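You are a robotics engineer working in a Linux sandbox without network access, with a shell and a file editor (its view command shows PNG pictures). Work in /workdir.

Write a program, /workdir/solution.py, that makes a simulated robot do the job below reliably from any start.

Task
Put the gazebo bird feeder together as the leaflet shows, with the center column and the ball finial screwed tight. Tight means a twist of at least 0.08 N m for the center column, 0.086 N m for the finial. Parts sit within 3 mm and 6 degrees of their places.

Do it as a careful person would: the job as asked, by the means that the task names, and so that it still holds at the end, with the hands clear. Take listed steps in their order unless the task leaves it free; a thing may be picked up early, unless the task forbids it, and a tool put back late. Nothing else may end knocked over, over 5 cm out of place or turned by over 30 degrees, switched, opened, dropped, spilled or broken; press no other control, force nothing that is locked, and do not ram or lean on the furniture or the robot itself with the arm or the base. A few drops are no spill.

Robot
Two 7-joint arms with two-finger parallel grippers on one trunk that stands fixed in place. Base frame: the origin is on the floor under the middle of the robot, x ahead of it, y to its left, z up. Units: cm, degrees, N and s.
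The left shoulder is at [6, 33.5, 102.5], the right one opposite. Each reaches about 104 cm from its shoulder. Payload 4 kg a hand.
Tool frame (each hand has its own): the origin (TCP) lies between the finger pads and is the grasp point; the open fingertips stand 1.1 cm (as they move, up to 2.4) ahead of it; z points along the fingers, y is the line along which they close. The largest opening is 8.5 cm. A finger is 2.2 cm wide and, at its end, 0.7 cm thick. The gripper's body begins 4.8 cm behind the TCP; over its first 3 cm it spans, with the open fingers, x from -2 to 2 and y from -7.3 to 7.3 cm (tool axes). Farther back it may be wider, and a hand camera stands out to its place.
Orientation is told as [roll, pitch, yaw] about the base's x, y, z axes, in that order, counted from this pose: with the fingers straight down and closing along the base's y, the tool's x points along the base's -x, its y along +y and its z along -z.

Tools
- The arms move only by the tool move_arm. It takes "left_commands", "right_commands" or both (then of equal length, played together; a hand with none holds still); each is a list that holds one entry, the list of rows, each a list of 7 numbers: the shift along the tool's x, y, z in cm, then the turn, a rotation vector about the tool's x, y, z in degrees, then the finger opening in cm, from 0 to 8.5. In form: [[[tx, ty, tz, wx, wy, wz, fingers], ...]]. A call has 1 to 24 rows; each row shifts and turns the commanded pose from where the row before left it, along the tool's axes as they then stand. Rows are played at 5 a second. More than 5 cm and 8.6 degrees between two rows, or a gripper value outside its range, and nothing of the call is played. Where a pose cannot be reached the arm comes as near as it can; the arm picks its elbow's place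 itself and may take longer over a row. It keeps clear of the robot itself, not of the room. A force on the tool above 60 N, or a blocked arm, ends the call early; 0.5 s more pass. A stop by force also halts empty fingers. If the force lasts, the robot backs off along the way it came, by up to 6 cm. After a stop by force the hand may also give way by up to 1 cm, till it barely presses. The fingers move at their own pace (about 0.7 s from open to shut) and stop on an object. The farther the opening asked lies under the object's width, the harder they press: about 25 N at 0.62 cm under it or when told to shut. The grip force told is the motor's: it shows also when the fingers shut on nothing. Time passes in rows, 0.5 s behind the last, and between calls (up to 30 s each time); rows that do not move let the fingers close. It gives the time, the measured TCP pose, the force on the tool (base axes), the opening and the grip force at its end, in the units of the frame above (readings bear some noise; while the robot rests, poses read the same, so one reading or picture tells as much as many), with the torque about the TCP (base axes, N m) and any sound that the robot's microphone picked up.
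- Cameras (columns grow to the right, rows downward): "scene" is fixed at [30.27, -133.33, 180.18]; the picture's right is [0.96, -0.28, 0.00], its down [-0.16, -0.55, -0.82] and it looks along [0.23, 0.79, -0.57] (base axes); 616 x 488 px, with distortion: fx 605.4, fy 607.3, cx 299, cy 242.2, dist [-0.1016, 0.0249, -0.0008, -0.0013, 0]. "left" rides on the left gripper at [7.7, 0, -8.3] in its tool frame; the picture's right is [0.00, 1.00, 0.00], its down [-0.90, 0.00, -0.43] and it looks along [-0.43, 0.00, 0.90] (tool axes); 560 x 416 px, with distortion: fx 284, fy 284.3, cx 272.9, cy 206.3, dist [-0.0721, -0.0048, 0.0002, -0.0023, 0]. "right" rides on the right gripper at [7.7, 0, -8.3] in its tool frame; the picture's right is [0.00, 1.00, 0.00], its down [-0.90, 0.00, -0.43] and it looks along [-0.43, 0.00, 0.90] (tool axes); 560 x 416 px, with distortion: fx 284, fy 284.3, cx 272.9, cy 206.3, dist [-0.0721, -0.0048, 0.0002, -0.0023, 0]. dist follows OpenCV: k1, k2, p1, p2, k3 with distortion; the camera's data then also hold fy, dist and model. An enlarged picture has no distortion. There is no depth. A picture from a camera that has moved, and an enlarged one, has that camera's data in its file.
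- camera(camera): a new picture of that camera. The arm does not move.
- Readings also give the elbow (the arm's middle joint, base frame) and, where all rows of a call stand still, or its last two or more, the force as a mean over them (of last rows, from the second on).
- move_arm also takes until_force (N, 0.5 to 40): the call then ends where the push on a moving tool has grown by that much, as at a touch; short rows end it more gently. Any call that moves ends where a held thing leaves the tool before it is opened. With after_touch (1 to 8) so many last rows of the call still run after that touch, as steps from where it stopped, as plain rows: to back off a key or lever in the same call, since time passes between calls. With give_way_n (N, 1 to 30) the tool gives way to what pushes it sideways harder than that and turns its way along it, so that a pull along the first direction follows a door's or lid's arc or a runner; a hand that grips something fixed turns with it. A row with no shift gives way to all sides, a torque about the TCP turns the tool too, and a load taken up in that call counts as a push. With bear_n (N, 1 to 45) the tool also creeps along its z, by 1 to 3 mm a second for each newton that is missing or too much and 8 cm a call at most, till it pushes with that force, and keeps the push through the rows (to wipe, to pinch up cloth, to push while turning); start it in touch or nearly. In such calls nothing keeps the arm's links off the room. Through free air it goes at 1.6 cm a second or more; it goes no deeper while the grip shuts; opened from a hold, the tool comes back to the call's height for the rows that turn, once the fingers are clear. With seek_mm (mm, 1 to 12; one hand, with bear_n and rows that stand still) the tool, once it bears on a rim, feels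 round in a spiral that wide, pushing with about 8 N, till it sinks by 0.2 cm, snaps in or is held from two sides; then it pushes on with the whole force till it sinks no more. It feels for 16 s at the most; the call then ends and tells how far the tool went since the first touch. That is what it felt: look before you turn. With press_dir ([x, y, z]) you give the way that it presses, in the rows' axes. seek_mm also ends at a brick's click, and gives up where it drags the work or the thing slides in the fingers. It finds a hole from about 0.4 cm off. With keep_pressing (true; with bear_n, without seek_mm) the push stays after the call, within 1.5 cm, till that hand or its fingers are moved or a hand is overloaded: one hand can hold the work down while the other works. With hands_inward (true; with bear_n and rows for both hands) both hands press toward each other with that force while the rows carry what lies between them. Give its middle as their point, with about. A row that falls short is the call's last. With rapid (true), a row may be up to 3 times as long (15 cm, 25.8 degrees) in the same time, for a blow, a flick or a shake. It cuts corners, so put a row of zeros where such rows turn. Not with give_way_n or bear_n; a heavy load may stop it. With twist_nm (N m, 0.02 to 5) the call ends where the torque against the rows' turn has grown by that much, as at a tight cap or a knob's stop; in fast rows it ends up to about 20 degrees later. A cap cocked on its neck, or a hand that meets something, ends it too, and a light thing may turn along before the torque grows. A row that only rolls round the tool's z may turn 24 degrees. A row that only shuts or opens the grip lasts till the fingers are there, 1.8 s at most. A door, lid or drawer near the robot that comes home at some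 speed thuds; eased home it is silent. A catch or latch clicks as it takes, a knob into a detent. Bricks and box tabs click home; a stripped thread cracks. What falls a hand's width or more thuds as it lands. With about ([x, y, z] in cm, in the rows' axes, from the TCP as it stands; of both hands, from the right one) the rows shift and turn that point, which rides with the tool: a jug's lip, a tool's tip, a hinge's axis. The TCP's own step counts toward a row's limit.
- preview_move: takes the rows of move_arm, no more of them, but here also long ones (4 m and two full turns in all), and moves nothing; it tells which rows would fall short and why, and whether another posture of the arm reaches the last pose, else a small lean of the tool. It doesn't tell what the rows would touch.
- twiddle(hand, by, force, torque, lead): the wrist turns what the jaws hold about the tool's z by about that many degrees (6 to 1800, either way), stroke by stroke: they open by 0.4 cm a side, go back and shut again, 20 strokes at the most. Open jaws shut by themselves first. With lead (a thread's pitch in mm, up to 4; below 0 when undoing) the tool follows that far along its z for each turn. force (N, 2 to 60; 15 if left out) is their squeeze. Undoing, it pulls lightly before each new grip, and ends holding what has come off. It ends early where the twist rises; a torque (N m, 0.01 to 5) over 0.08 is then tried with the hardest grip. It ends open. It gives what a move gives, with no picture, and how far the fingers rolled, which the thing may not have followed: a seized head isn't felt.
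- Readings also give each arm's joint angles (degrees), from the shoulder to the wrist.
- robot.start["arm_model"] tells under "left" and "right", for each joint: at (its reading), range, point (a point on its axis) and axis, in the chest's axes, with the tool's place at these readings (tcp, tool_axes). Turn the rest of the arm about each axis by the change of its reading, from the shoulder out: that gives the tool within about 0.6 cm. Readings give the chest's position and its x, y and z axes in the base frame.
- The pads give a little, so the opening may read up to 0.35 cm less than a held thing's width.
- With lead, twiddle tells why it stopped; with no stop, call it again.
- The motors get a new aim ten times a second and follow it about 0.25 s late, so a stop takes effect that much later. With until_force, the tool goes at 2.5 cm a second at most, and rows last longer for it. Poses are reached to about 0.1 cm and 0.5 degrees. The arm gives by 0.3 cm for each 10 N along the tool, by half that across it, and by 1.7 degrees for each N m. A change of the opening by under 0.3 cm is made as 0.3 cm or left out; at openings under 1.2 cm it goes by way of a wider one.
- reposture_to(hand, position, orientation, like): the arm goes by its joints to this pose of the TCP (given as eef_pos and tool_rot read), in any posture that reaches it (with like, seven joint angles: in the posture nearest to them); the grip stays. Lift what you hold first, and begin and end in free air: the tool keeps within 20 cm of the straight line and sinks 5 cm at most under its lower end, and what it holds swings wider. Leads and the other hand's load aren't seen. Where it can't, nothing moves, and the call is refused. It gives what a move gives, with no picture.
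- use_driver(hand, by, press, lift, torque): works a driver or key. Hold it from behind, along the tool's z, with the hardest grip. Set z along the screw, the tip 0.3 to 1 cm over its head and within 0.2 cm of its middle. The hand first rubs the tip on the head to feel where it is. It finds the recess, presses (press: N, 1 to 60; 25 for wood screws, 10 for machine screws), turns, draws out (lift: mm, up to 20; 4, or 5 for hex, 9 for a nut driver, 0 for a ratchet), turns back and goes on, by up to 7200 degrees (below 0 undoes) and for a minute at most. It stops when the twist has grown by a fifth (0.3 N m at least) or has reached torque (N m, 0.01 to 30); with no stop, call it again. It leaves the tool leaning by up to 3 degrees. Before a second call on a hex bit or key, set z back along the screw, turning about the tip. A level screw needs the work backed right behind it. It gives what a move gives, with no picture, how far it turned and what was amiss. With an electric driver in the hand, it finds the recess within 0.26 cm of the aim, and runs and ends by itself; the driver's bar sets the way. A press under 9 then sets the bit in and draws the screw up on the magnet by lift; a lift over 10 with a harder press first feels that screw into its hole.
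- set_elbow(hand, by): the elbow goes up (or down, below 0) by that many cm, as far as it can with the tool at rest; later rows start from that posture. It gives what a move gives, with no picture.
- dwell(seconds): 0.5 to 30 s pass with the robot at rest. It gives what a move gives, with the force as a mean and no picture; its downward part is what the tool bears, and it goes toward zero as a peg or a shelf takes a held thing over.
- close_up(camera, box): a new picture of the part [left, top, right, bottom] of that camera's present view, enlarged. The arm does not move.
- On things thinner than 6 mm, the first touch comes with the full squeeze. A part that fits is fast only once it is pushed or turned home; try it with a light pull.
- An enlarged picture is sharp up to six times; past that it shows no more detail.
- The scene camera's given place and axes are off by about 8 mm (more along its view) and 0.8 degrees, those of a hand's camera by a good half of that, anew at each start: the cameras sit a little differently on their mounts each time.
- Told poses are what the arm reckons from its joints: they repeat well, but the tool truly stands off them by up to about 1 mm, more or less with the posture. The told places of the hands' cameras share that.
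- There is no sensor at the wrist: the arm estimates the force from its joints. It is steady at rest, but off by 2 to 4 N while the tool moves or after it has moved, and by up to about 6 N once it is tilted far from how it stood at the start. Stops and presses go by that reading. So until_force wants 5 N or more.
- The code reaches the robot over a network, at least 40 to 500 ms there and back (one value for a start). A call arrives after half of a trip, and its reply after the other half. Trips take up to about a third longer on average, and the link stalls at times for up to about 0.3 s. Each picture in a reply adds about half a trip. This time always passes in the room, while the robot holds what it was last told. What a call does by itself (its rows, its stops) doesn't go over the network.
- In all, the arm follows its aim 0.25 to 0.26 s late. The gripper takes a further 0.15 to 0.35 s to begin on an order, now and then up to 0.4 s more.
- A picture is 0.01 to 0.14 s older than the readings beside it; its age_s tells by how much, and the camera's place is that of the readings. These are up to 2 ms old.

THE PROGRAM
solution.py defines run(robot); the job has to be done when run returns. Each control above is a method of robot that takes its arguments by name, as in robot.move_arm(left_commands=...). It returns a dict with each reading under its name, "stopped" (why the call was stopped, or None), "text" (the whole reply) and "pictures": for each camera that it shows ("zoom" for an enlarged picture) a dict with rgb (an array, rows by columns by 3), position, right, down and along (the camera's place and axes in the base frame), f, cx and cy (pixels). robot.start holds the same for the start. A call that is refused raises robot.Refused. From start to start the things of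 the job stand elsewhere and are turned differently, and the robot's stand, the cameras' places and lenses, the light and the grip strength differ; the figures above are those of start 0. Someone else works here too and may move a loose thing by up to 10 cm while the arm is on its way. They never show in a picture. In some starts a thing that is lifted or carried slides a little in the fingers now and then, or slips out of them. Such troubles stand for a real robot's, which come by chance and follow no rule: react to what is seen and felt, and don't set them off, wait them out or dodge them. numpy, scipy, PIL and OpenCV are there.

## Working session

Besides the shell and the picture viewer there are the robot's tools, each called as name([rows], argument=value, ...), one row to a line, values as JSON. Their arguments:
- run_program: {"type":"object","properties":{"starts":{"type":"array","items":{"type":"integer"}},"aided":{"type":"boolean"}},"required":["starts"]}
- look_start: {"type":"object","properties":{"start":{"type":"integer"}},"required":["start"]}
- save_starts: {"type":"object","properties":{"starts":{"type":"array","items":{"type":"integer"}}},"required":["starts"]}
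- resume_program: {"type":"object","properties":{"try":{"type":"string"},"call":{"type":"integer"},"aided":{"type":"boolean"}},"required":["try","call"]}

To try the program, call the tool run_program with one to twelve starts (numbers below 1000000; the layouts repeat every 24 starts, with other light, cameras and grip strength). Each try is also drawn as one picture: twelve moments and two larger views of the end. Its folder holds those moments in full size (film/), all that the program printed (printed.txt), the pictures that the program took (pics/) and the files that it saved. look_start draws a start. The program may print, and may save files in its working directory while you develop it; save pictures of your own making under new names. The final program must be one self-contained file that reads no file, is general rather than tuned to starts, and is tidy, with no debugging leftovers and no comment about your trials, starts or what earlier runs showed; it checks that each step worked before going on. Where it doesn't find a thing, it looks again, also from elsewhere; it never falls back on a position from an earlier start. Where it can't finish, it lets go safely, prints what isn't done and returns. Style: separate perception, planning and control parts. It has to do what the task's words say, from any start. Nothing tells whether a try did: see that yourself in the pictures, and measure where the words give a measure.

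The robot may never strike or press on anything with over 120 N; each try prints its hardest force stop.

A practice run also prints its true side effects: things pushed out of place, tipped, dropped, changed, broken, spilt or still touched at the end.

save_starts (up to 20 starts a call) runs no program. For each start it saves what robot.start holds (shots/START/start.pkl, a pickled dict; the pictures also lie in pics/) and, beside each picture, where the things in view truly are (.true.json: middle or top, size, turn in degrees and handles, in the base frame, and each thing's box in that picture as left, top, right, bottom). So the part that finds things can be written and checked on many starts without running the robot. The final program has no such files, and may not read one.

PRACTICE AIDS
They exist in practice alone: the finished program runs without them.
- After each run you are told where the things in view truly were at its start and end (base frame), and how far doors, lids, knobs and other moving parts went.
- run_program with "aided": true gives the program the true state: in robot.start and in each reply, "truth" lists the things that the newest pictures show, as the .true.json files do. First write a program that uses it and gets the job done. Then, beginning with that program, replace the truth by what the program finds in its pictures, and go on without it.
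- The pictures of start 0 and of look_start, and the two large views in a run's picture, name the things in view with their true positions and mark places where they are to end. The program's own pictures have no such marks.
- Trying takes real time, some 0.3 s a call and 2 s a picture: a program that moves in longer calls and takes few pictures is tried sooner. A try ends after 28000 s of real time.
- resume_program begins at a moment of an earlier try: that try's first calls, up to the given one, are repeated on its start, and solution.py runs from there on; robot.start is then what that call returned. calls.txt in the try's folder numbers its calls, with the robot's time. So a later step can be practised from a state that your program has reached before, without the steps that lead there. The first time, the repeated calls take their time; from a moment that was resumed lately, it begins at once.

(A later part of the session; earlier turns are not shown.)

```bash
cd /workdir; cat src/20_perception.py
```

```text
# ======================================================================================================
# Perception: colours tell roughly where a thing lies, its edges tell exactly
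# ======================================================================================================

CELL = 0.5
TABLE_GRID = np.moveaxis(np.mgrid[42:108:CELL, -70:70:CELL, TABLE:TABLE + 1][..., 0], 0, -1)
WORK_AREA = TABLE_GRID[12:-12:4, 8:-8:4].reshape(-1, 3)
VIEW_DOUBT = np.array([0.04, 0.04, 0.04, 0.04, 0.04, 0.04])
MOUNT_DOUBT = np.array([0.3, 0.3, 0.8, 0.5, 0.5, 0.5])
EDGE_WAYS = 8
DARK = 40


class View:
    """An enlarged picture with its camera's place, and the robot's hands as they stood."""

    def __init__(self, picture, side, mounts, hands):
        u, _, vt = np.linalg.svd(np.array([picture["right"], picture["down"], picture["along"]]).T)
        self.told = Frame(picture["position"], u @ vt)
        self.side, self.mounts, self.hands = side, mounts, hands
        self.correct(mounts[side])
        self.focal, self.centre = picture["f"], np.array([picture["cx"], picture["cy"]])
        self.rgb = cv2.GaussianBlur(np.asarray(picture["rgb"], np.float32), (0, 0), 0.9)
        self.size = np.array(self.rgb.shape[1::-1])
        self.slopes = np.gradient(np.log(self.rgb + DARK), axis=(1, 0))
        self.grain = max(float(np.median(length(np.hypot(*self.slopes)))), 0.004)
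        self.edge_maps = {}

    def correct(self, correction):
        self.correction, self.camera = correction, self.told * Frame.step(correction)

    def project(self, points):
        """Pixels of the points, and the cm that a pixel spans there."""
        local = self.camera.into(points)
        scale = np.maximum(local[..., 2], 1.0) / self.focal
        return local[..., :2] / scale[..., None] + self.centre, scale

    def shows(self, pixels):
        return ((pixels > 3) & (pixels < self.size - 4)).all(-1)

    def read(self, layers, pixels, layer=0):
        u, v = np.moveaxis(np.clip(pixels.round(), 0, self.size - 1).astype(int), -1, 0)
        return layers[layer, v, u]

    def edge_map(self, slack):
        """For each direction, how clearly an edge runs that way within so many pixels."""
        if 0 not in self.edge_maps:
            normals = heading(np.arange(EDGE_WAYS) * 180 / EDGE_WAYS + 90).astype(np.float32)
            across = np.array([length(self.slopes[0] * x + self.slopes[1] * y) for x, y, _ in normals])
            excess = np.maximum(across - 1.8 * np.roll(across, EDGE_WAYS // 2, 0) - self.grain, 0)
            self.edge_maps[0] = excess / (excess + 2 * self.grain)
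        if slack not in self.edge_maps:
            disc = cv2.getStructuringElement(cv2.MORPH_ELLIPSE, (2 * slack + 1, 2 * slack + 1))
            self.edge_maps[slack] = np.array([cv2.GaussianBlur(cv2.dilate(layer, disc), (0, 0), slack * 0.6)
                                              for layer in self.edge_maps[0]])
        return self.edge_maps[slack]

    def edginess(self, points, tangents, slack):
        """How clearly the picture has each of these edges, give or take slack cm."""
        pixels, scale = self.project(points)
        way = bearing(self.project(points + 0.05 * tangents)[0] - pixels) * EDGE_WAYS / 180
        layers = self.edge_map(int(min(slack / np.median(scale), 20)))
        return self.read(layers, pixels, way.round().astype(int) % EDGE_WAYS) * self.shows(pixels)

    def nearest_edges(self, points, tangents, reach):
        """For each model edge: the direction across it, how many cm off the picture's edge lies, and how surely."""
        pixels, scale = self.project(points)
        run = unit(self.project(points + 0.05 * tangents)[0] - pixels)
        across = run[:, ::-1] * (-1, 1)
        span = max(reach / np.median(scale), 2.0)
        steps = np.arange(-np.ceil(span) - 2, np.ceil(span) + 3)
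        grid = (pixels[:, None] + across[:, None] * steps[:, None]).astype(np.float32)
        profile = np.mean([cv2.remap(self.rgb, grid + (k * run[:, None]).astype(np.float32), None, cv2.INTER_CUBIC,
                                     borderMode=cv2.BORDER_REPLICATE) for k in (-1.5, 0, 1.5)], 0)
        slope = length(profile[:, 2:] - profile[:, :-2]) / 2
        before, peak, after, steps = slope[:, :-2], slope[:, 1:-1], slope[:, 2:], steps[2:-2]
        contrast = peak / (profile[:, 2:-2].mean(2) + DARK)
        strength = ((peak >= before) & (peak > after)) * np.clip(contrast / self.grain / 4 - 0.35, 0, 1)
        best = np.arange(len(points)), (strength * np.exp(-(steps / span) ** 2)).argmax(1)
        offset = steps[best[1]] + (before - after)[best] / np.minimum((before - 2 * peak + after)[best], -1e-9) / 2
        normal = np.c_[across, -(across * (pixels - self.centre)).sum(1) / self.focal] @ self.camera.R.T
        return normal, offset * scale, strength[best] * self.shows(pixels), np.hypot(0.04, 0.4 * scale)

    def sees(self, points, things):
        return self.shows(self.project(points)[0]) & in_sight(self.camera.p, points, self.hands + things)

    def edges_of(self, members, things):
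        """Points and directions of the members' edges that this view can show."""
        outlines = [(m.frame, *m.kind.shape.outline(m.frame.into(self.camera.p))) for m in members]
        points = np.vstack([frame.out(p[0]) for frame, p, _ in outlines])
        tangents = np.vstack([t[0] @ frame.R.T for frame, _, t in outlines])
        seen = self.sees(points, list({*things, *members}))
        seen &= length(np.cross(tangents, unit(points - self.camera.p))) > 0.25
        return points[seen], tangents[seen]

    def colours(self):
        """For each colour of the kit, how much each pixel has it. The table top is the standard."""
        spots = WORK_AREA[self.sees(WORK_AREA, [])]
        table = self.read(self.rgb[None], self.project(spots)[0]) if len(spots) > 20 else self.rgb.reshape(-1, 3)
        red, green, blue = np.moveaxis(np.log((self.rgb + 4) / (np.percentile(table, 40, 0) + 4)), -1, 0)

        def above(value, low, high):
            return np.clip((value - low) / (high - low), 0, 1)[None]

        warm, leafy = above(red - blue, 0.25, 0.5), above(green - np.maximum(red, blue), 0.05, 0.2)
        plain = (1 - warm) * (1 - leafy)
        return {"white": plain * above(green, 0.3, 0.7), "wood": warm * above(red, 0.0, 0.4), "green": leafy,
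                "brown": warm * above(-green, -0.4, 0.0),
                "glass": (1 - warm) * above(green - red, 0.02, 0.1) * above(blue - green, -0.2, -0.1)}


def in_sight(eye, points, things):
    """Which of the points none of the things hides from the eye."""
    seen = np.ones(len(points), bool)
    for thing in things:
        if seen.any():
            start = eye + 2.5 * unit(points[seen] - eye)
            margin = 0.15 if thing.kind.name == "hand" else -0.06
            seen[seen] = ~thing.kind.shape.hides(thing.frame.into(start), thing.frame.into(points[seen]), margin)
    return seen


@dataclass
class Guess:
    """A thing whose placement is in doubt by so much: shifts along, and turns about, the axes."""
    thing: Thing
    axes: Frame
    doubt: tuple

    @staticmethod
    def resting(thing, shift, yaw):
        return Guess(thing, Frame(thing.middle), (shift, shift, 0.03, 0.01, 0.01, yaw))

    @staticmethod
    def held(thing, tool, slide, swing):
        """Between the pads a thing can slide and swing, and only a ball can roll as well."""
        roll = swing / 2 if thing.kind is FINIAL else 0.12
        return Guess(thing, tool * Frame(UP), (slide, 0.03, slide, roll, swing, roll))


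def best_step(members, axes, doubt, views, things):
    """The step, within the doubt, that brings the members' edges into best agreement with the pictures."""
    edges = [(view, *view.edges_of(members, things)) for view in views]
    stride = 1 + sum(len(points) for _, points, _ in edges) // 300
    edges = [(view, points[::stride], tangents[::stride]) for view, points, tangents in edges if len(points)]
    best = np.zeros((1, 6))
    for spread in (1.0, 0.35, 0.12) if edges else ():
        trials = np.vstack([best, best[DICE.integers(len(best), size=700)] + DICE.normal(0, spread, (700, 6))])
        motions = axes.motion(trials * doubt)
        slack = 0.3 * spread * max(doubt[:3])
        scores = np.hstack([view.edginess(motions.out(points), tangents @ motions.R.swapaxes(1, 2), slack)
                            for view, points, tangents in edges]).mean(1) - 0.004 * (trials ** 2).sum(1)
        best = trials[np.argsort(-scores)[:10]]
    return best[0] * doubt


def search(guess, views, things):
    """Move the guessed thing to the best place within its doubt."""
    guess.thing.move(guess.axes.motion(best_step(guess.thing.family, guess.axes, guess.doubt, views, things)))
    fit([guess], views, things, (0.25, 0.15, 0.1))


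def fit(guesses, views, things, reaches=(0.3, 0.2, 0.12, 0.08), calibrate=False):
    """Lay the guessed things' edges on those in the pictures by robust least squares.

    Each view's place is an unknown too and, to calibrate, so is how each camera sits on its hand.
    """
    mounts = views[0].mounts
    sides = list(mounts) if calibrate else []
    doubt = np.array([g.doubt for g in guesses] + [VIEW_DOUBT] * len(views) + [MOUNT_DOUBT] * len(sides))
    state = np.array([np.zeros(6)] * len(guesses) + [view.correction - mounts[view.side] for view in views]
                     + [mounts[side] for side in sides])
    origins = [guess.thing.frame for guess in guesses]

    def effect(axes, points, normals):
        normals = normals @ axes.R
        return np.c_[normals, np.radians(np.cross(axes.into(points), normals))]

    for reach in reaches:
        rows = []
        for (i, guess), (j, view) in itertools.product(enumerate(guesses), enumerate(views, len(guesses))):
            points, tangents = view.edges_of(guess.thing.family, things)
            if len(points):
                normals, *match = view.nearest_edges(points, tangents, reach)
                effects = np.zeros((len(points),) + state.shape)
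                effects[:, i] = effect(guess.axes, points, normals)
                effects[:, j] = -effect(view.camera, points, normals)
                if calibrate:
                    effects[:, sides.index(view.side) - len(sides)] = effects[:, j]
                rows.append((effects.reshape(len(points), -1), *match))
        if not rows:
            return
        effects, offsets, strength, noise = (np.concatenate(column) for column in zip(*rows))
        change = np.zeros(state.size)
        for tolerance in (reach, reach / 2, reach / 4):
            weights = strength / noise ** 2 / (1 + ((offsets - effects @ change) / np.maximum(tolerance, noise)) ** 2) ** 2
            change = np.linalg.solve(effects.T * weights @ effects + np.diag(doubt.ravel() ** -2.0),
                                     effects.T @ (weights * offsets) - (state / doubt ** 2).ravel())
        state = state + change.reshape(state.shape)
        mounts.update(zip(sides, state[len(guesses) + len(views):]))
        for guess, origin, step in zip(guesses, origins, state):
            guess.thing.move_to(guess.axes.motion(step) * origin)
        for view, step in zip(views, state[len(guesses):]):
            view.correct(mounts[view.side] + step)


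def support(members, views, things):
    """The share of the members' edges that the pictures bear out, and how many edge points could be seen."""
    found = []
    for view in views:
        points, tangents = view.edges_of(members, things)
        if len(points):
            _, offsets, strength, noise = view.nearest_edges(points, tangents, 0.1)
            found += list((abs(offsets) < 2.2 * noise) & (strength > 0.15) & (view.edginess(points, tangents, 0.1) > 0.1))
    return (np.mean(found) if found else 0.0), len(found)


def colour_scores(model, placements, views, things):
    """How well the model, placed each way and over each cell of the table, covers its colours and leaves none around."""
    masks = [free_map(view, things) for view in views]

    @functools.cache
    def layer(colour, height):
        total = count = 0
        for view, mask in zip(views, masks):
            pixels = view.project(TABLE_GRID + UP * height)[0]
            free = view.shows(pixels) * view.read(mask, pixels)
            total, count = total + view.read(view.colours[colour], pixels) * free, count + free
        return np.pad(total / (count + 0.3), 50).astype(np.float32)

    skin = model.kind.shape.skin
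    outward = unit(skin - skin.mean(0))
    fringe = np.vstack([skin + 1.5 * outward, skin - 1.5 * outward])
    heights = placements[0].out(fringe)[:, 2] - placements[0].out(skin)[:, 2].min()
    probes = [(fringe[(model.kind.shape.distance(fringe) > 0.8) & (abs(heights - 1) < 1.5)], model.kind.colour, -0.7)]
    colours = sorted({member.kind.colour for member in model.family})
    for colour in colours:
        points = np.vstack([m.skin * 0.9 + m.middle * 0.1 if m is model else m.skin * 0.4 + m.middle * 0.6
                            for m in model.family if m.kind.colour == colour])
        probes.append((model.frame.into(points), colour, 1 / len(colours)))
    scores = np.zeros((len(placements),) + TABLE_GRID.shape[:2], np.float32)
    for points, colour, weight in probes:
        for score, placed in zip(scores, placements.out(DICE.permutation(points)[:90])):
            for i, j, height in (placed / (CELL, CELL, 1) + (50, 50, 0)).round().astype(int):
                score += weight / len(placed) * layer(colour, height)[i:i + len(score), j:j + score.shape[1]]
    return scores.reshape(len(placements), -1)


def free_map(view, things):
    """Marks the pixels that neither the hands nor the known things cover."""
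    free = np.ones(view.size[::-1], np.uint8)
    for thing in view.hands + things:
        for piece in thing.kind.shape.pieces:
            pixels, scale = view.project(thing.frame.out(piece.points))
            if scale.min() * view.focal > 1.5:
                cv2.fillConvexPoly(free, cv2.convexHull(pixels.round().astype(np.int32)), 0)
    return free[None]


def edge_score(kind, frames, views, slack):
    total = count = 0
    for view in views:
        points, tangents = kind.shape.outline(frames.into(view.camera.p))
        chosen = DICE.permutation(points.shape[1])[:80]
        points, tangents = frames.out(points[:, chosen]), tangents[:, chosen] @ frames.R.swapaxes(1, 2)
        total = total + view.edginess(points, tangents, slack).mean(1)
        count = count + view.shows(view.project(points)[0]).mean(1)
    return total / (count + 0.3)


def find(thing, views, things):
    """Look all over the table for the thing. Puts it at the likeliest place and gives its support there."""
    kind, findings = thing.kind, []
    for rest in kind.rests:
        yaws = rest_yaws(kind, rest, 7.5)
        placements = spin(yaws) * centred(kind, rest)
        colours = colour_scores(thing, placements, views, things)
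        way, cell = top = np.unravel_index(np.argsort(-colours, None)[:1500], colours.shape)
        places, colours = TABLE_GRID.reshape(-1, 3)[cell], colours[top]
        frames = placements[way].shifted(places)
        scores = colours + edge_score(kind, frames, views, 0.4)
        for _ in range(4):
            i = scores.argmax()
            thing.move_to(frames[i])
            for view in views:
                view.correct(view.mounts[view.side])
            search(Guess.resting(thing, 0.6, 5), views, things)
            share, count = support(thing.family, views, things)
            findings.append((share * count / (count + 20) + colours[i], share, thing.frame))
            scores[(length(places - places[i]) < 2.5) & (abs(wrap(way - way[i], len(yaws))) < 3)] = -np.inf
    _, share, frame = max(findings, key=lambda finding: finding[0])
    thing.move_to(frame)
    return share


def calibrate(found, views):
    """Work out how the cameras sit on the hands from things that they saw from several sides."""
    members = families(found)
    for view in views:
        view.correct(view.correction - best_step(members, view.camera, MOUNT_DOUBT, [view], members))
    for reaches in ((0.6, 0.6, 0.4, 0.3), (0.5, 0.3, 0.2, 0.1, 0.1)):
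        fit([Guess.resting(thing, 1, 5) for thing in found], views, members, reaches, calibrate=True)


def track(guesses, views, things):
    """Update things from new views. Each comes with a narrow guess, and a wide one that counts if clearly better."""
    chosen = []
    for narrow, wide in guesses:
        thing, expected = narrow.thing, narrow.thing.frame
        fit([narrow], views, things)
        unmoved = support(thing.family, views, things)[0]
        search(wide, views, things)
        share, count = support(thing.family, views, things)
        moved = (share - unmoved) * count > 6 + 0.05 * count
        if not moved:
            thing.move_to(expected)
        chosen.append(wide if moved else narrow)
    fit(chosen, views, things)


def confirm(thing, views, things):
    """The support for the thing's being where it is thought to be."""
    fit([Guess.resting(thing, 0.15, 1)], views, things)
    return support(thing.family, views, things)
```

```bash
cd /workdir; cat src/30_planning.py
```

```text
# ======================================================================================================
# Planning: which arm takes a part how, where the base should stand, and by which way a hand travels
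# ======================================================================================================

SIDES = {"left": 1, "right": -1}
UPPER_ARM, FOREARM, WRIST_TO_TCP = 42.08, 31.43, 30.95
CAMERA_ON_TOOL = Frame((7.7, 0, -8.3), np.array([(0, 1, 0), (-0.903, 0, -0.43), (-0.43, 0, 0.903)]).T)
STAND_OFF = Frame(UP * -7.0)
LIFT = 3.5
TRAVEL_CLEARANCE = 2.0


@dataclass
class Grasp:
    """The tool's placement on a part, the part's width there, and the opening to come and go with."""
    tool: Frame
    width: float
    opening: float
    cost: float
    for_lying: bool


def pinches(point, azimuth, tilts, width, play, below=9.0, beyond=9.0, for_lying=False):
    """Grasps about a point of a part, with the fingertips at most that far below it and beyond it."""
    grasps = []
    for tilt, flip in itertools.product(tilts, (0, 180)):
        cos, sin, _ = np.maximum(abs(heading(tilt)), 1e-6)
        overlap = min(1.85, (below - 1.1 * sin) / cos, (beyond - 1.1 * cos) / sin)
        tool = tool_frame(point, azimuth, tilt) * Frame.upright(UP * (overlap - fingertip(width)), flip)
        grasps.append(Grasp(tool, width, round(width + play, 1), tilt / 100 + flip / 600, for_lying))
    return grasps


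ANY_TILT, SIDEWAYS = range(0, 76, 15), (60, 75, 90)
GRASPS = {
    BASE: [grasp for way in (0, 180) for grasp in pinches((0, 5.45, 2.0), way, (0, 15, 30, 45), 5.6, 1.2, below=0.6)],
    COLUMN: pinches((0, 0, 17.4), 0, ANY_TILT, 1.6, 1.6)
    + pinches((0, 0, 15), 0, SIDEWAYS, 1.6, 1.6, beyond=0.6, for_lying=True),
    TUBE: pinches((0, 0, 8.0), 0, (45, 55, 65, 75, 90), 5.6, 2.0),
    RAILING: pinches((-1.25, 0, 4.6), 0, (33, 40, 47), 0.9, 0.7, below=1.5)
    + pinches((0, 0, 4.3), 90, SIDEWAYS, 4.6, 0.9, beyond=0.3, for_lying=True),
    POST: pinches((0, 0, 8.6), 0, ANY_TILT, 1.6, 1.4)
    + pinches((0, 0, 8), 0, SIDEWAYS, 1.6, 1.4, beyond=0.6, for_lying=True),
    RING: [grasp for way, x in ((0, 0), (0, -1.1), (180, 0), (180, 1.1))
           for grasp in pinches((x, 6.235, 0.9), way, (15, 30, 45), 2.77, 1.1, below=0.7)],
    ROOF: pinches((0, 0, 8.7), 0, (0, 15, 30, 45, 60), 3.81, 1.6, below=1.15),
    FINIAL: pinches((0, 0, 3.1), 0, ANY_TILT, 3.2, 1.6, below=1.9)
    + pinches((0, 0, 3.1), 0, (60, 75, 90, 105), 3.2, 1.6, beyond=1.35, for_lying=True),
}


@dataclass
class Step:
    """A part's seat in the base's frame.

    The part comes straight down from entry, first meets its mate at engage, and has so many turns of thread.
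    """
    kind: Kind
    seat: Frame
    entry: float
    engage: float
    turns: int = 0


STEPS = [Step(COLUMN, Frame(UP * FLOOR), 3.5, 1.2, turns=4),
         Step(TUBE, Frame(UP * FLOOR), 22.5, 1.4),
         *(Step(RAILING, seat, 6.5, 1.4) for seat in RAILING_SEATS),
         *(Step(POST, seat, 7.2, 1.4) for seat in POST_SEATS),
         Step(RING, Frame(UP * (FLOOR + 9.6)), 13.1, 1.2),
         Step(ROOF, Frame(UP * (FLOOR + 10.2)), 12.5, 0.9),
         Step(FINIAL, Frame(UP * (FLOOR + 19.6)), 3.3, 1.2, turns=5)]


def shoulder(side):
    return np.array([6.0, 33.0 * SIDES[side], 102.5])


def posture(side, tools):
    """The joint angles that reach the tool placements with the elbow up, and how far the wrist is from the shoulder."""
    wrist = tools.p - WRIST_TO_TCP * tools.z - shoulder(side)
    stretch, swing = length(wrist), bearing(wrist)
    rise = arccos(wrist[..., 2] / stretch) - arccos((UPPER_ARM ** 2 + stretch ** 2 - FOREARM ** 2) / (2 * UPPER_ARM * stretch))
    bend = arccos((stretch ** 2 - UPPER_ARM ** 2 - FOREARM ** 2) / (2 * UPPER_ARM * FOREARM))
    pitch, hinge = heading(rise + bend), heading(swing + 90)
    forearm = heading(swing) * pitch[..., 1:2] + UP * pitch[..., :1]
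    hand = np.stack([np.cross(hinge, forearm), hinge, forearm], -2) @ tools.R
    sign = SIDES[side]
    return np.stack([-sign * swing, rise, 0 * rise, bend, sign * bearing(hand[..., 2]), arccos(hand[..., 2, 2]),
                     -sign * bearing(hand[..., 2, :])], -1), stretch


def penalty(value, easy, limit):
    """Nothing up to easy, then growing to 3 at the limit, and infinite past it."""
    share = np.maximum((value - easy) / (limit - easy), 0)
    return np.where(share > 1, np.inf, 3 * share ** 2)


def strain(side, tools):
    """How awkward the tool placements are for that arm: near full stretch, a straight wrist or a joint's end."""
    joints, stretch = posture(side, tools)
    twist, bend, roll = np.moveaxis(abs(joints[..., 4:]), -1, 0)
    return (penalty(stretch, 62, 71.8) + penalty(stretch, 40, 30) + penalty(twist, 80, 145)
            + penalty(bend, 45, 18) + penalty(bend, 100, 114) + penalty(roll, 110, 162))


def skins(things):
    return np.vstack([thing.skin for thing in things] + [np.zeros((0, 3))])


def near(points, centre, radius):
    return points[length(points - centre) < radius]


def clearance(shape, frames, points, enough=3.0):
    """For each placement of the shape, its distance from the nearest of the points."""
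    low, high = shape.corners.min(0) - enough, shape.corners.max(0) + enough
    gaps = np.full(len(frames), enough)
    for i, frame in enumerate(frames):
        local = frame.into(points)
        local = local[((local > low) & (local < high)).all(1)]
        if len(local):
            gaps[i] = min(enough, shape.distance(local).min())
    return gaps


def headroom(shape, frames):
    return frames.out(shape.corners)[..., 2].min(-1) - TABLE


@functools.lru_cache(maxsize=None)
def holds(kind):
    """Every grasp's tool placements on a part, once for each turn that leaves the part alike."""
    return spin(np.arange(0, 360, kind.period or 15))[None] * Frame.join([grasp.tool for grasp in GRASPS[kind]])[:, None]


def reach_cost(side, tools, rise):
    return np.maximum.reduce([strain(side, t) for t in (tools, tools * STAND_OFF, tools.shifted(UP * rise))])


def crowding(grasp, tools, rise, points):
    """How near the hand comes to the points as it closes in on each placement and rises from it."""
    open_hand, shut_hand = hand_kind(grasp.opening).shape, hand_kind(round(grasp.width, 1)).shape
    gaps = np.where(headroom(shut_hand, tools) > 0.1, 3.0, 0.0)
    stations = [(open_hand, tools * Frame(STAND_OFF.p * share)) for share in (0, 0.3, 0.6, 1)]
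    stations += [(shut_hand, tools.shifted(UP * height)) for height in np.arange(rise, 0, -3)]
    for shape, frames in stations:
        clear = gaps > 0.15
        gaps[clear] = np.minimum(gaps[clear], clearance(shape, frames[clear], points, 1.5))
    return penalty(gaps, 1.5, 0.15)


def hold_costs(kind, frame, rise, points):
    """What it costs to take or leave a part that is placed so: by arm, grasp and turn."""
    tools = frame * holds(kind)
    costs = np.array([reach_cost(side, tools, rise) for side in SIDES])
    costs[:, abs(tools.R[..., 2, 1]) > max(0.14, abs(tools.R[..., 2, 1]).min() + 0.05)] = np.inf
    for g, grasp in enumerate(GRASPS[kind]):
        reached = np.isfinite(costs[:, g]).any(0)
        if reached.any():
            costs[:, g, reached] += crowding(grasp, tools[g][reached], rise, points) + grasp.cost / 2
    return costs


def pick_costs(part, things, rise=LIFT):
    costs = hold_costs(part.kind, part.frame, rise, skins(t for t in things if t is not part))
    costs[:, [grasp.for_lying and part.frame.z[2] > 0.7 for grasp in GRASPS[part.kind]]] = np.inf
    return costs


@dataclass
class Transfer:
    side: str
    part: Thing
    grasp: Grasp
    pick: Frame
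    place: Frame
    goal: Frame
    cost: float


def plan_transfer(parts, goal, rise, things):
    """The best way to bring one of the parts to the goal, or None."""
    kind, plans = parts[0].kind, []
    places = goal * holds(kind)
    place_costs = hold_costs(kind, goal, rise, skins(t for t in things if [t] != parts))
    for part in parts:
        picks = part.frame * holds(kind)
        turning = arccos((np.einsum("gaij,gbij->gab", picks.R, places.R) - 1) / 2)
        costs = pick_costs(part, things)[..., None] + place_costs[:, :, None] + turning / 200
        s, g, a, b = best = np.unravel_index(costs.argmin(), costs.shape)
        if np.isfinite(costs[best]):
            plans.append(Transfer(list(SIDES)[s], part, GRASPS[kind][g], picks[g, a], places[g, b], goal, costs[best]))
    return min(plans, key=lambda plan: plan.cost, default=None)


def plan_place(side, tool, part, grasp, goal, rise, things):
    """The tool placement that sets a part, as it now sits in the hand, on the goal, or None."""
    relative = (goal.inverse() * part.frame).R
    yaw, period = bearing(np.array([relative[0, 0] + relative[1, 1], relative[1, 0] - relative[0, 1]])), part.kind.period
    turns = wrap(np.arange(0, 360, period or 15))
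    tools = goal * spin(turns + (round(yaw / period) * period if period else yaw)) * (part.frame.inverse() * tool)
    points = skins(t for t in things if t is not part)
    poised = length((tools.p[0] - tool.p)[:2]) < 4 and posture(side, tools[0])[1] < 72.3
    if poised and clearance(hand_kind(grasp.opening).shape, tools[:1], points)[0] > -0.15:
        return tools[0]
    costs = reach_cost(side, tools, rise) + crowding(grasp, tools, rise, points) + abs(turns) / 200
    return tools[costs.argmin()] if np.isfinite(costs.min()) else None


def free_places(part, things):
    """For one roomy spot on the table after another, the ways in which the part could rest there."""
    points, size = skins(t for t in things if t is not part), length(part.skin - part.middle).max()
    spots = WORK_AREA[(WORK_AREA[:, 0] > points[:, 0].min() + size + 2) & (abs(WORK_AREA[:, 1]) < abs(points[:, 1]).max())]
    far = np.min([length((spots - shoulder(side))[:, :2]) for side in SIDES], 0)
    merits = np.minimum(length((spots[:, None] - points[::4])[..., :2]).min(1), size + 8) \
        - 0.03 * length(spots - part.frame.p) - 0.5 * np.maximum(far - 66, 0)
    ways = Frame.join([spin(rest_yaws(part.kind, rest, 45)) * centred(part.kind, rest) for rest in part.kind.rests])
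    for _ in range(6):
        spot = spots[merits.argmax()]
        merits[length(spots - spot) < 8] = -np.inf
        yield ways.shifted(spot)[clearance(part.kind.shape, ways.shifted(spot), points) > 2]


def unsteadiness(kind, frame):
    return 0 if (frame.z[2] > 0.9) == (kind not in (COLUMN, RAILING, POST)) else 3


def plan_aside(part, goal, rise, things, later):
    """A transfer of the part to a free spot from which it can go to the goal among the later things, or None."""
    plans = []
    for frames in free_places(part, things + later):
        for frame in frames:
            first = plan_transfer([part], frame, LIFT, things)
            second = first and plan_transfer([Thing(part.kind, frame)], goal, rise, later)
            if second:
                first.cost += second.cost + unsteadiness(part.kind, frame)
                plans.append(first)
        if any(plan.cost < 5 for plan in plans):
            break
    return min(plans, key=lambda plan: plan.cost, default=None)


def plan_put_down(side, tool, part, grasp, things):
    """A free place on the table for the part as it sits in the hand, or None."""
    places = itertools.chain.from_iterable(free_places(part, things))
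    return next((frame for frame in sorted(places, key=lambda frame: unsteadiness(part.kind, frame))
                 if plan_place(side, tool, part, grasp, frame, LIFT, things) is not None), None)


def best_stroke(costs):
    """Of costs by turn, 15 degrees apart: the cost, last turn and sweep of the best run of turns to screw through."""
    worst, runs = costs, []
    for count in range(1, 17):
        worst = np.maximum(worst, np.roll(costs, count, -1))
        runs.append(worst + 12 / count)
    runs = np.stack(runs, -1).reshape(costs.shape[:-1] + (-1,))
    first, count = np.divmod(runs.argmin(-1), 16)
    return runs.min(-1), first, 15.0 * (count + 1)


def plan_strokes(part, things):
    """The arm, grasp, first tool placement and clockwise sweep to screw the upright part down with, or None."""
    frame = Frame(part.frame.p)
    costs, first, sweep = best_stroke(hold_costs(part.kind, frame, 0, skins(t for t in things if t is not part)))
    s, g = best = np.unravel_index(costs.argmin(), costs.shape)
    if np.isfinite(costs[best]):
        return list(SIDES)[s], GRASPS[part.kind][g], holds(part.kind)[g, first[best]], sweep[best]
    return None


def site_costs(sites, base, steps, things):
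    """For each place of the base, how awkward the steps would be there."""
    total, built, waiting = np.zeros(len(sites)), list(base.family), [t for t in things if t not in base.family]
    for step in steps:
        part = next(t for t in waiting if t.kind is step.kind)
        waiting.remove(part)
        tools, points = step.seat * holds(step.kind), skins(built)
        snug = np.array([crowding(grasp, base.frame * t, step.entry, points) for grasp, t in zip(GRASPS[step.kind], tools)])
        fixed = np.array([snug, snug])
        if step.kind is not FINIAL:
            fixed += pick_costs(part, waiting).min(2, keepdims=True)
        best = np.full(len(sites), 12.0)
        for side, costs in zip(SIDES, fixed):
            fair = costs < fixed.min() + 4
            if fair.any():
                best = np.minimum(best, (reach_cost(side, sites[:, None] * tools[fair], step.entry) + costs[fair]).min(1))
        total += best ** 2
        if step.turns:
            strokes = [best_stroke(reach_cost(side, sites[:, None, None] * tools, 0))[0].min(1) for side in SIDES]
            total += 3 * np.minimum(np.min(strokes, 0), 12) ** 2
        if step.kind is RAILING:
            tall = skins(waiting)
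            tall = tall[tall[:, 2] > TABLE + 8]
            total += np.minimum(penalty(length((sites.p[:, None] - tall)[..., :2]).min(1), 17, 13), 12)
        built.append(Thing(step.kind, base.frame * step.seat))
    return total


def plan_site(base, steps, things):
    """How to shift the base to where the steps are easiest, or None if it stands well enough."""
    others = [t for t in things if t not in base.family and t.kind is not FINIAL]
    points = skins(others)
    shifts = np.mgrid[-24:7:2, -24:25:2, 0:1].reshape(3, -1).T
    spots = base.frame.p + shifts
    spots = spots[(spots[:, 0] > points[:, 0].min() + 11) & (length((spots[:, None] - points)[..., :2]).min(1) > 10)]
    turns = np.arange(-25, 26, 10)
    sites = Frame.join([base.frame, Frame.upright(spots[:, None], base.frame.yaw + turns)])
    sites = sites[np.r_[True, clearance(BASE.shape, sites[1:], points) > 1.8]]
    costs = site_costs(sites, base, steps, things) + np.r_[0, 12 + 0.5 * length(sites.p[1:] - base.frame.p)]
    handle = base.riders[0] if base.riders else base
    seat, grip_costs = base.frame.inverse() * handle.frame, pick_costs(handle, others + base.family, 0)
    elbow_room = min(1.2, clearance(BASE.shape, sites[:1], points)[0] - 0.1)
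    for i in itertools.takewhile(bool, np.argsort(costs)):
        if clearance(BASE.shape, between(base.frame, sites[i], 12), points).min() < elbow_room:
            continue
        if any(np.isinf(pick_costs(t, others + [Thing(BASE, sites[i])])).all() for t in others if t.kind is TUBE):
            continue
        shift_costs = grip_costs + hold_costs(handle.kind, sites[i] * seat, 0, points)
        s, g, a = best = np.unravel_index(shift_costs.argmin(), shift_costs.shape)
        if np.isfinite(shift_costs[best]):
            hold = seat * holds(handle.kind)[g, a]
            return Transfer(list(SIDES)[s], base, GRASPS[handle.kind][g], base.frame * hold, sites[i] * hold, sites[i], 0)
    return None


def between(start, goal, shares):
    """Placements on the straight way: at these shares of it, or so many evenly spaced."""
    shares = np.arange(1, shares + 1) / shares if np.isscalar(shares) else shares
    return Frame(start.p + along(goal.p - start.p, shares), turn(along(turn_of(goal.R @ start.R.T), shares)) @ start.R)


def effort(start, goal):
    """The length of a move, with 2 degrees counted as 1 cm."""
    return np.hypot(length(goal.p - start.p), arccos(((start.R * goal.R).sum((-1, -2)) - 1) / 2) / 2)


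def plan_route(side, start, goal, bodies, things):
    """Corners of a way for the tool along which the bodies, each a shape and its frame on the tool, touch nothing."""
    points = skins(things)

    def room(tools):
        return np.min([np.minimum(clearance(shape, tools * frame, points), headroom(shape, tools * frame))
                       for shape, frame in bodies], 0)

    ends = Frame.join([start, goal])
    room_at_ends, strained = room(ends), np.isinf(strain(side, ends))

    def passable(tools):
        away = effort(tools[:, None], ends)
        fine = np.isfinite(strain(side, tools)) | (strained & (away < 8)).any(1)
        needed = np.minimum(TRAVEL_CLEARANCE, (room_at_ends - 0.35 + 0.15 * np.maximum(away - 4, 0)).min(1))
        fine[fine] = room(tools[fine]) > needed[fine]
        return fine

    nodes = Frame.join([ends, ends * STAND_OFF] + [ends.shifted(UP * rise) for rise in (4, 8, 13, 19, 26)])
    for count in (30, 100, 250):
        extra = between(start, goal, DICE.uniform(0, 1, count)).shifted(DICE.uniform((-12, -12, 0), (2, 12, 24), (count, 3)))
        easy = tool_frame(extra.p, bearing(extra.p - shoulder(side)) + DICE.uniform(-110, 110, count), DICE.uniform(0, 50, count))
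        nodes = Frame.join([nodes, extra[::2], easy[1::2]])
        nodes = nodes[passable(nodes)]
        costs = effort(nodes[:, None], nodes[None]) + 6
        checked = set()
        for _ in range(400):
            distances, previous = dijkstra(costs, indices=1, return_predecessors=True)
            if np.isinf(distances[0]):
                break
            path = [0]
            while path[-1] != 1:
                path.append(previous[path[-1]])
            leg = next((leg for leg in zip(path, path[1:]) if leg not in checked), None)
            if leg is None:
                return nodes[path[1:]]
            checked.add(leg)
            tools = between(nodes[leg[0]], nodes[leg[1]], int(costs[leg] / 1.5) - 2)
            toll = np.minimum(strain(side, tools), 3).sum() if passable(tools).all() else np.inf
            costs[leg] = costs[leg[::-1]] = costs[leg] + toll
    return None


def watching(target, azimuth, pitch, distance):
    """Tool placement whose camera, slung under the hand, looks at the target from that side."""
    tool = tool_frame(target, azimuth, 25.45 - pitch)
    return tool * Frame(-CAMERA_ON_TOOL.p - distance * CAMERA_ON_TOOL.z)


def parked(side):
    """Where an idle hand waits, out of the other's way and with the table in view."""
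    return tool_frame((50, 38 * SIDES[side], 110), 115 * SIDES[side], -25)


def plan_lookout(side, tool, part, things):
    """A placement from which that hand sees clearly more of the part than from where it is, or None."""
    azimuths, pitches = np.mgrid[70:171:20, 45:76:15].reshape(2, -1)
    tools = watching(part.middle, SIDES[side] * azimuths, pitches, 45)
    tools = tools[(strain(side, tools) < 2.5) & (clearance(hand_kind(8.5).shape, tools, skins(things), 10.0) >= 10)]
    tools = Frame.join([tool, tools])
    skin = part.skin
    seen = [in_sight(eye, skin, [t for t in things if t is not part]).mean() for eye in (tools * CAMERA_ON_TOOL).p]
    return tools[int(np.argmax(seen))] if seen[0] < 0.6 * max(seen) else None
```

```bash
cd /workdir; cat src/40_control.py
```

```text
# ======================================================================================================
# Control
# ======================================================================================================

READING_ZERO = np.diag([-1.0, 1.0, -1.0])
PICTURE_SIZE = np.array([560, 416])
LENS_FOCAL, LENS_CENTRE, LENS_BEND = 284.0, (272.9, 206.3), -0.072
WIDE_BOX = (30, 0, 530, 330)
SQUEEZE = 0.8


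class Mishap(Exception):
    """Something did not go as planned, so that the robot has to look again before it goes on."""


class Rig:
    """The robot with its latest readings."""

    def __init__(self, robot):
        self.robot, self.reading = robot, dict(robot.start)
        self.mounts = {side: np.zeros(6) for side in SIDES}
        self.arms = {side: Arm(self, side) for side in SIDES}

    def call(self, control, **arguments):
        """Use one of the robot's controls. What the hands hold is taken to move with them."""
        before = [(arm, arm.tool) for arm in self.arms.values() if arm.load]
        try:
            reply = getattr(self.robot, control)(**arguments)
        except self.robot.Refused as refusal:
            raise Mishap(f"{control} was refused: {refusal}") from refusal
        self.reading.update(reply)
        for arm, tool in before:
            arm.load.move(arm.tool * tool.inverse())
        return reply


class Arm:
    """One arm with its gripper and camera."""

    def __init__(self, rig, side):
        self.rig, self.side = rig, side
        self.opening = min(self.width, 8.5)
        self.load = self.grasp = None

    def reading(self, name):
        return np.array(self.rig.reading[f"{self.side}_{name}"], float)

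    @property
    def other(self):
        return next(arm for arm in self.rig.arms.values() if arm is not self)

    @property
    def tool(self):
        axes = Rotation.from_euler("xyz", self.reading("tool_rot"), degrees=True).as_matrix() @ READING_ZERO
        return Frame(self.reading("eef_pos"), axes)

    @property
    def width(self):
        return float(self.reading("grip_width"))

    @property
    def hand(self):
        return Thing(hand_kind(round(min(self.width, 8.5), 1)), self.tool)

    def look(self, points=None):
        """A view of the points, or a wide one. Gives None where they lie outside the camera's field."""
        frame = WIDE_BOX
        if points is not None:
            local = (self.tool * CAMERA_ON_TOOL).into(points)
            rays = local[:, :2] / np.maximum(local[:, 2:], 0.55 * length(local[:, :2])[:, None])
            pixels = rays * (1 + LENS_BEND * length(rays)[:, None] ** 2) * LENS_FOCAL + LENS_CENTRE
            pixels = pixels[((pixels > 0) & (pixels < PICTURE_SIZE)).all(1)]
            if len(pixels) < 10:
                return None
            middle, half = (pixels.min(0) + pixels.max(0)) / 2, np.maximum(np.ptp(pixels, axis=0) / 2 + 8, 36)
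            frame = (*np.maximum(middle - half, 0), *np.minimum(middle + half, PICTURE_SIZE))
        reply = self.rig.call("close_up", camera=self.side, box=[int(edge) for edge in frame])
        return View(reply["pictures"]["zoom"], self.side, self.rig.mounts, [self.hand, self.other.hand])

    def play(self, tools, **stops):
        """Move as from the first of the tool placements through the others. Gives why it was stopped, or None."""
        steps = tools[:-1].inverse() * tools[1:]
        rows = np.c_[steps.p, turn_of(steps.R), np.full(len(steps), self.opening)]
        for chunk in np.array_split(rows, -(-len(rows) // 24)):
            reply = self.rig.call("move_arm", **{f"{self.side}_commands": [chunk.tolist()]}, **stops)
            self.check_load()
            if reply["stopped"]:
                return reply["stopped"]
        return None

    def check_load(self):
        if self.load and self.width < self.grasp.width - 0.45:
            name, self.load = self.load.kind.name, None
            raise Mishap(f"the {name} slipped out of the fingers")

    def glide(self, goal, pace=3.5, **stops):
        """Move straight to the goal, at most pace cm a row, starting and ending gently."""
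        start = self.tool
        rows = max(length(goal.p - start.p) / pace, length(turn_of(goal.R @ start.R.T)) / min(8.0, 4 * pace))
        ramp = [] if stops or rows < 1 else [0.3, 0.7]
        shares = np.cumsum([0.0] + ramp + [1.0] * int(np.ceil(max(rows - len(ramp), 0.1))) + ramp[::-1])
        return self.play(between(start, goal, shares / shares[-1]), **stops)

    def feel(self, goal, force=10, pace=0.5):
        """Move straight to the goal until something resists. Tells whether the hand got there."""
        self.glide(goal, pace, until_force=force)
        return length(self.tool.p - goal.p) < 0.35

    def travel(self, goal, things):
        """Go to the goal by a way that is clear of the things and of the other hand."""
        things = [thing for thing in things if thing is not self.load] + [self.other.hand]
        for _ in range(3):
            if effort(self.tool, goal) < 1.0:
                return
            bodies = [(hand_kind(round(min(max(self.width, self.opening), 8.5), 1)).shape, Frame())]
            if self.load:
                bodies.append((self.load.kind.shape, self.tool.inverse() * self.load.frame))
            route = plan_route(self.side, self.tool, goal, bodies, things)
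            if route is None:
                raise Mishap(f"the {self.side} hand has no clear way")
            for corner in route:
                if self.glide(corner):
                    raise Mishap(f"the {self.side} hand was stopped on its way")
                if effort(self.tool, corner) > 1.5:
                    self.rise()
                    self.reposture(self.tool)
                    break
        if effort(self.tool, goal) > 1.5:
            raise Mishap(f"the {self.side} hand fell short")

    def rise(self):
        """Go straight up, above everything on the table if the arm reaches that high."""
        tools = self.tool.shifted(along(UP, np.arange(parked(self.side).p[2] - self.tool.p[2], 0, -2)))
        tools = tools[posture(self.side, tools)[1] < 70]
        if len(tools):
            self.glide(tools[0], 2.0)

    def reposture(self, goal):
        angles = Rotation.from_matrix(goal.R @ READING_ZERO).as_euler("xyz", degrees=True)
        self.rig.call("reposture_to", hand=self.side, position=goal.p.tolist(), orientation=angles.tolist(),
                      like=posture(self.side, goal)[0].tolist())

    def raise_elbow(self):
        if abs(self.reading("joint angles")[2]) > 20:
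            self.rig.call("set_elbow", hand=self.side, by=30)

    def park(self, things):
        self.travel(parked(self.side), things)
        if not self.load:
            self.set_fingers(8.5)
        self.raise_elbow()
        if abs(self.reading("joint angles") - posture(self.side, self.tool)[0]).max() > 45:
            self.reposture(parked(self.side))

    def set_fingers(self, opening):
        if opening != self.opening or abs(self.width - opening) > 0.3:
            self.opening = opening
            self.play(spin(np.zeros(2)))

    def close_in(self, goal, grasp):
        """Bring the open fingers around a part, the last bit in short moves that make up for the arm's lag."""
        self.grasp = grasp
        for short in (2.5, 0.6, 0):
            station = goal * Frame(UP * -short)
            if not (self.feel(station) or self.feel(station)):
                raise Mishap(f"the {self.side} hand's fingers met something")

    def grip(self):
        """Close on a part and tell whether it is there, as wide as it should be."""
        width = self.grasp.width
        self.set_fingers(round(width - SQUEEZE, 2) if width > 2 else 0.0)
        return -0.45 < self.width - width < 0.3

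    def let_go(self):
        self.load = None
        self.set_fingers(self.grasp.opening)

    def leave(self):
        """Let go, and draw the hand back along its fingers."""
        self.let_go()
        self.glide(self.tool * STAND_OFF, 1.2)
        self.grasp = None

    def wind(self, axis, hold, sweep, degrees):
        """Turn what stands between the fingers clockwise about the upright axis, stroke by stroke, bearing down on it."""
        forth = axis * spin(np.linspace(0, -sweep, int(sweep / 7.5) + 1)) * hold
        for _ in range(int(np.ceil(degrees / sweep))):
            stopped = self.play(Frame.join([self.tool, forth[::-1]]))
            if stopped or not self.grip() or self.play(Frame.join([forth[0], forth[1:].shifted(UP * -0.2)])):
                raise Mishap("a stroke of the screwing failed")
            self.let_go()
```

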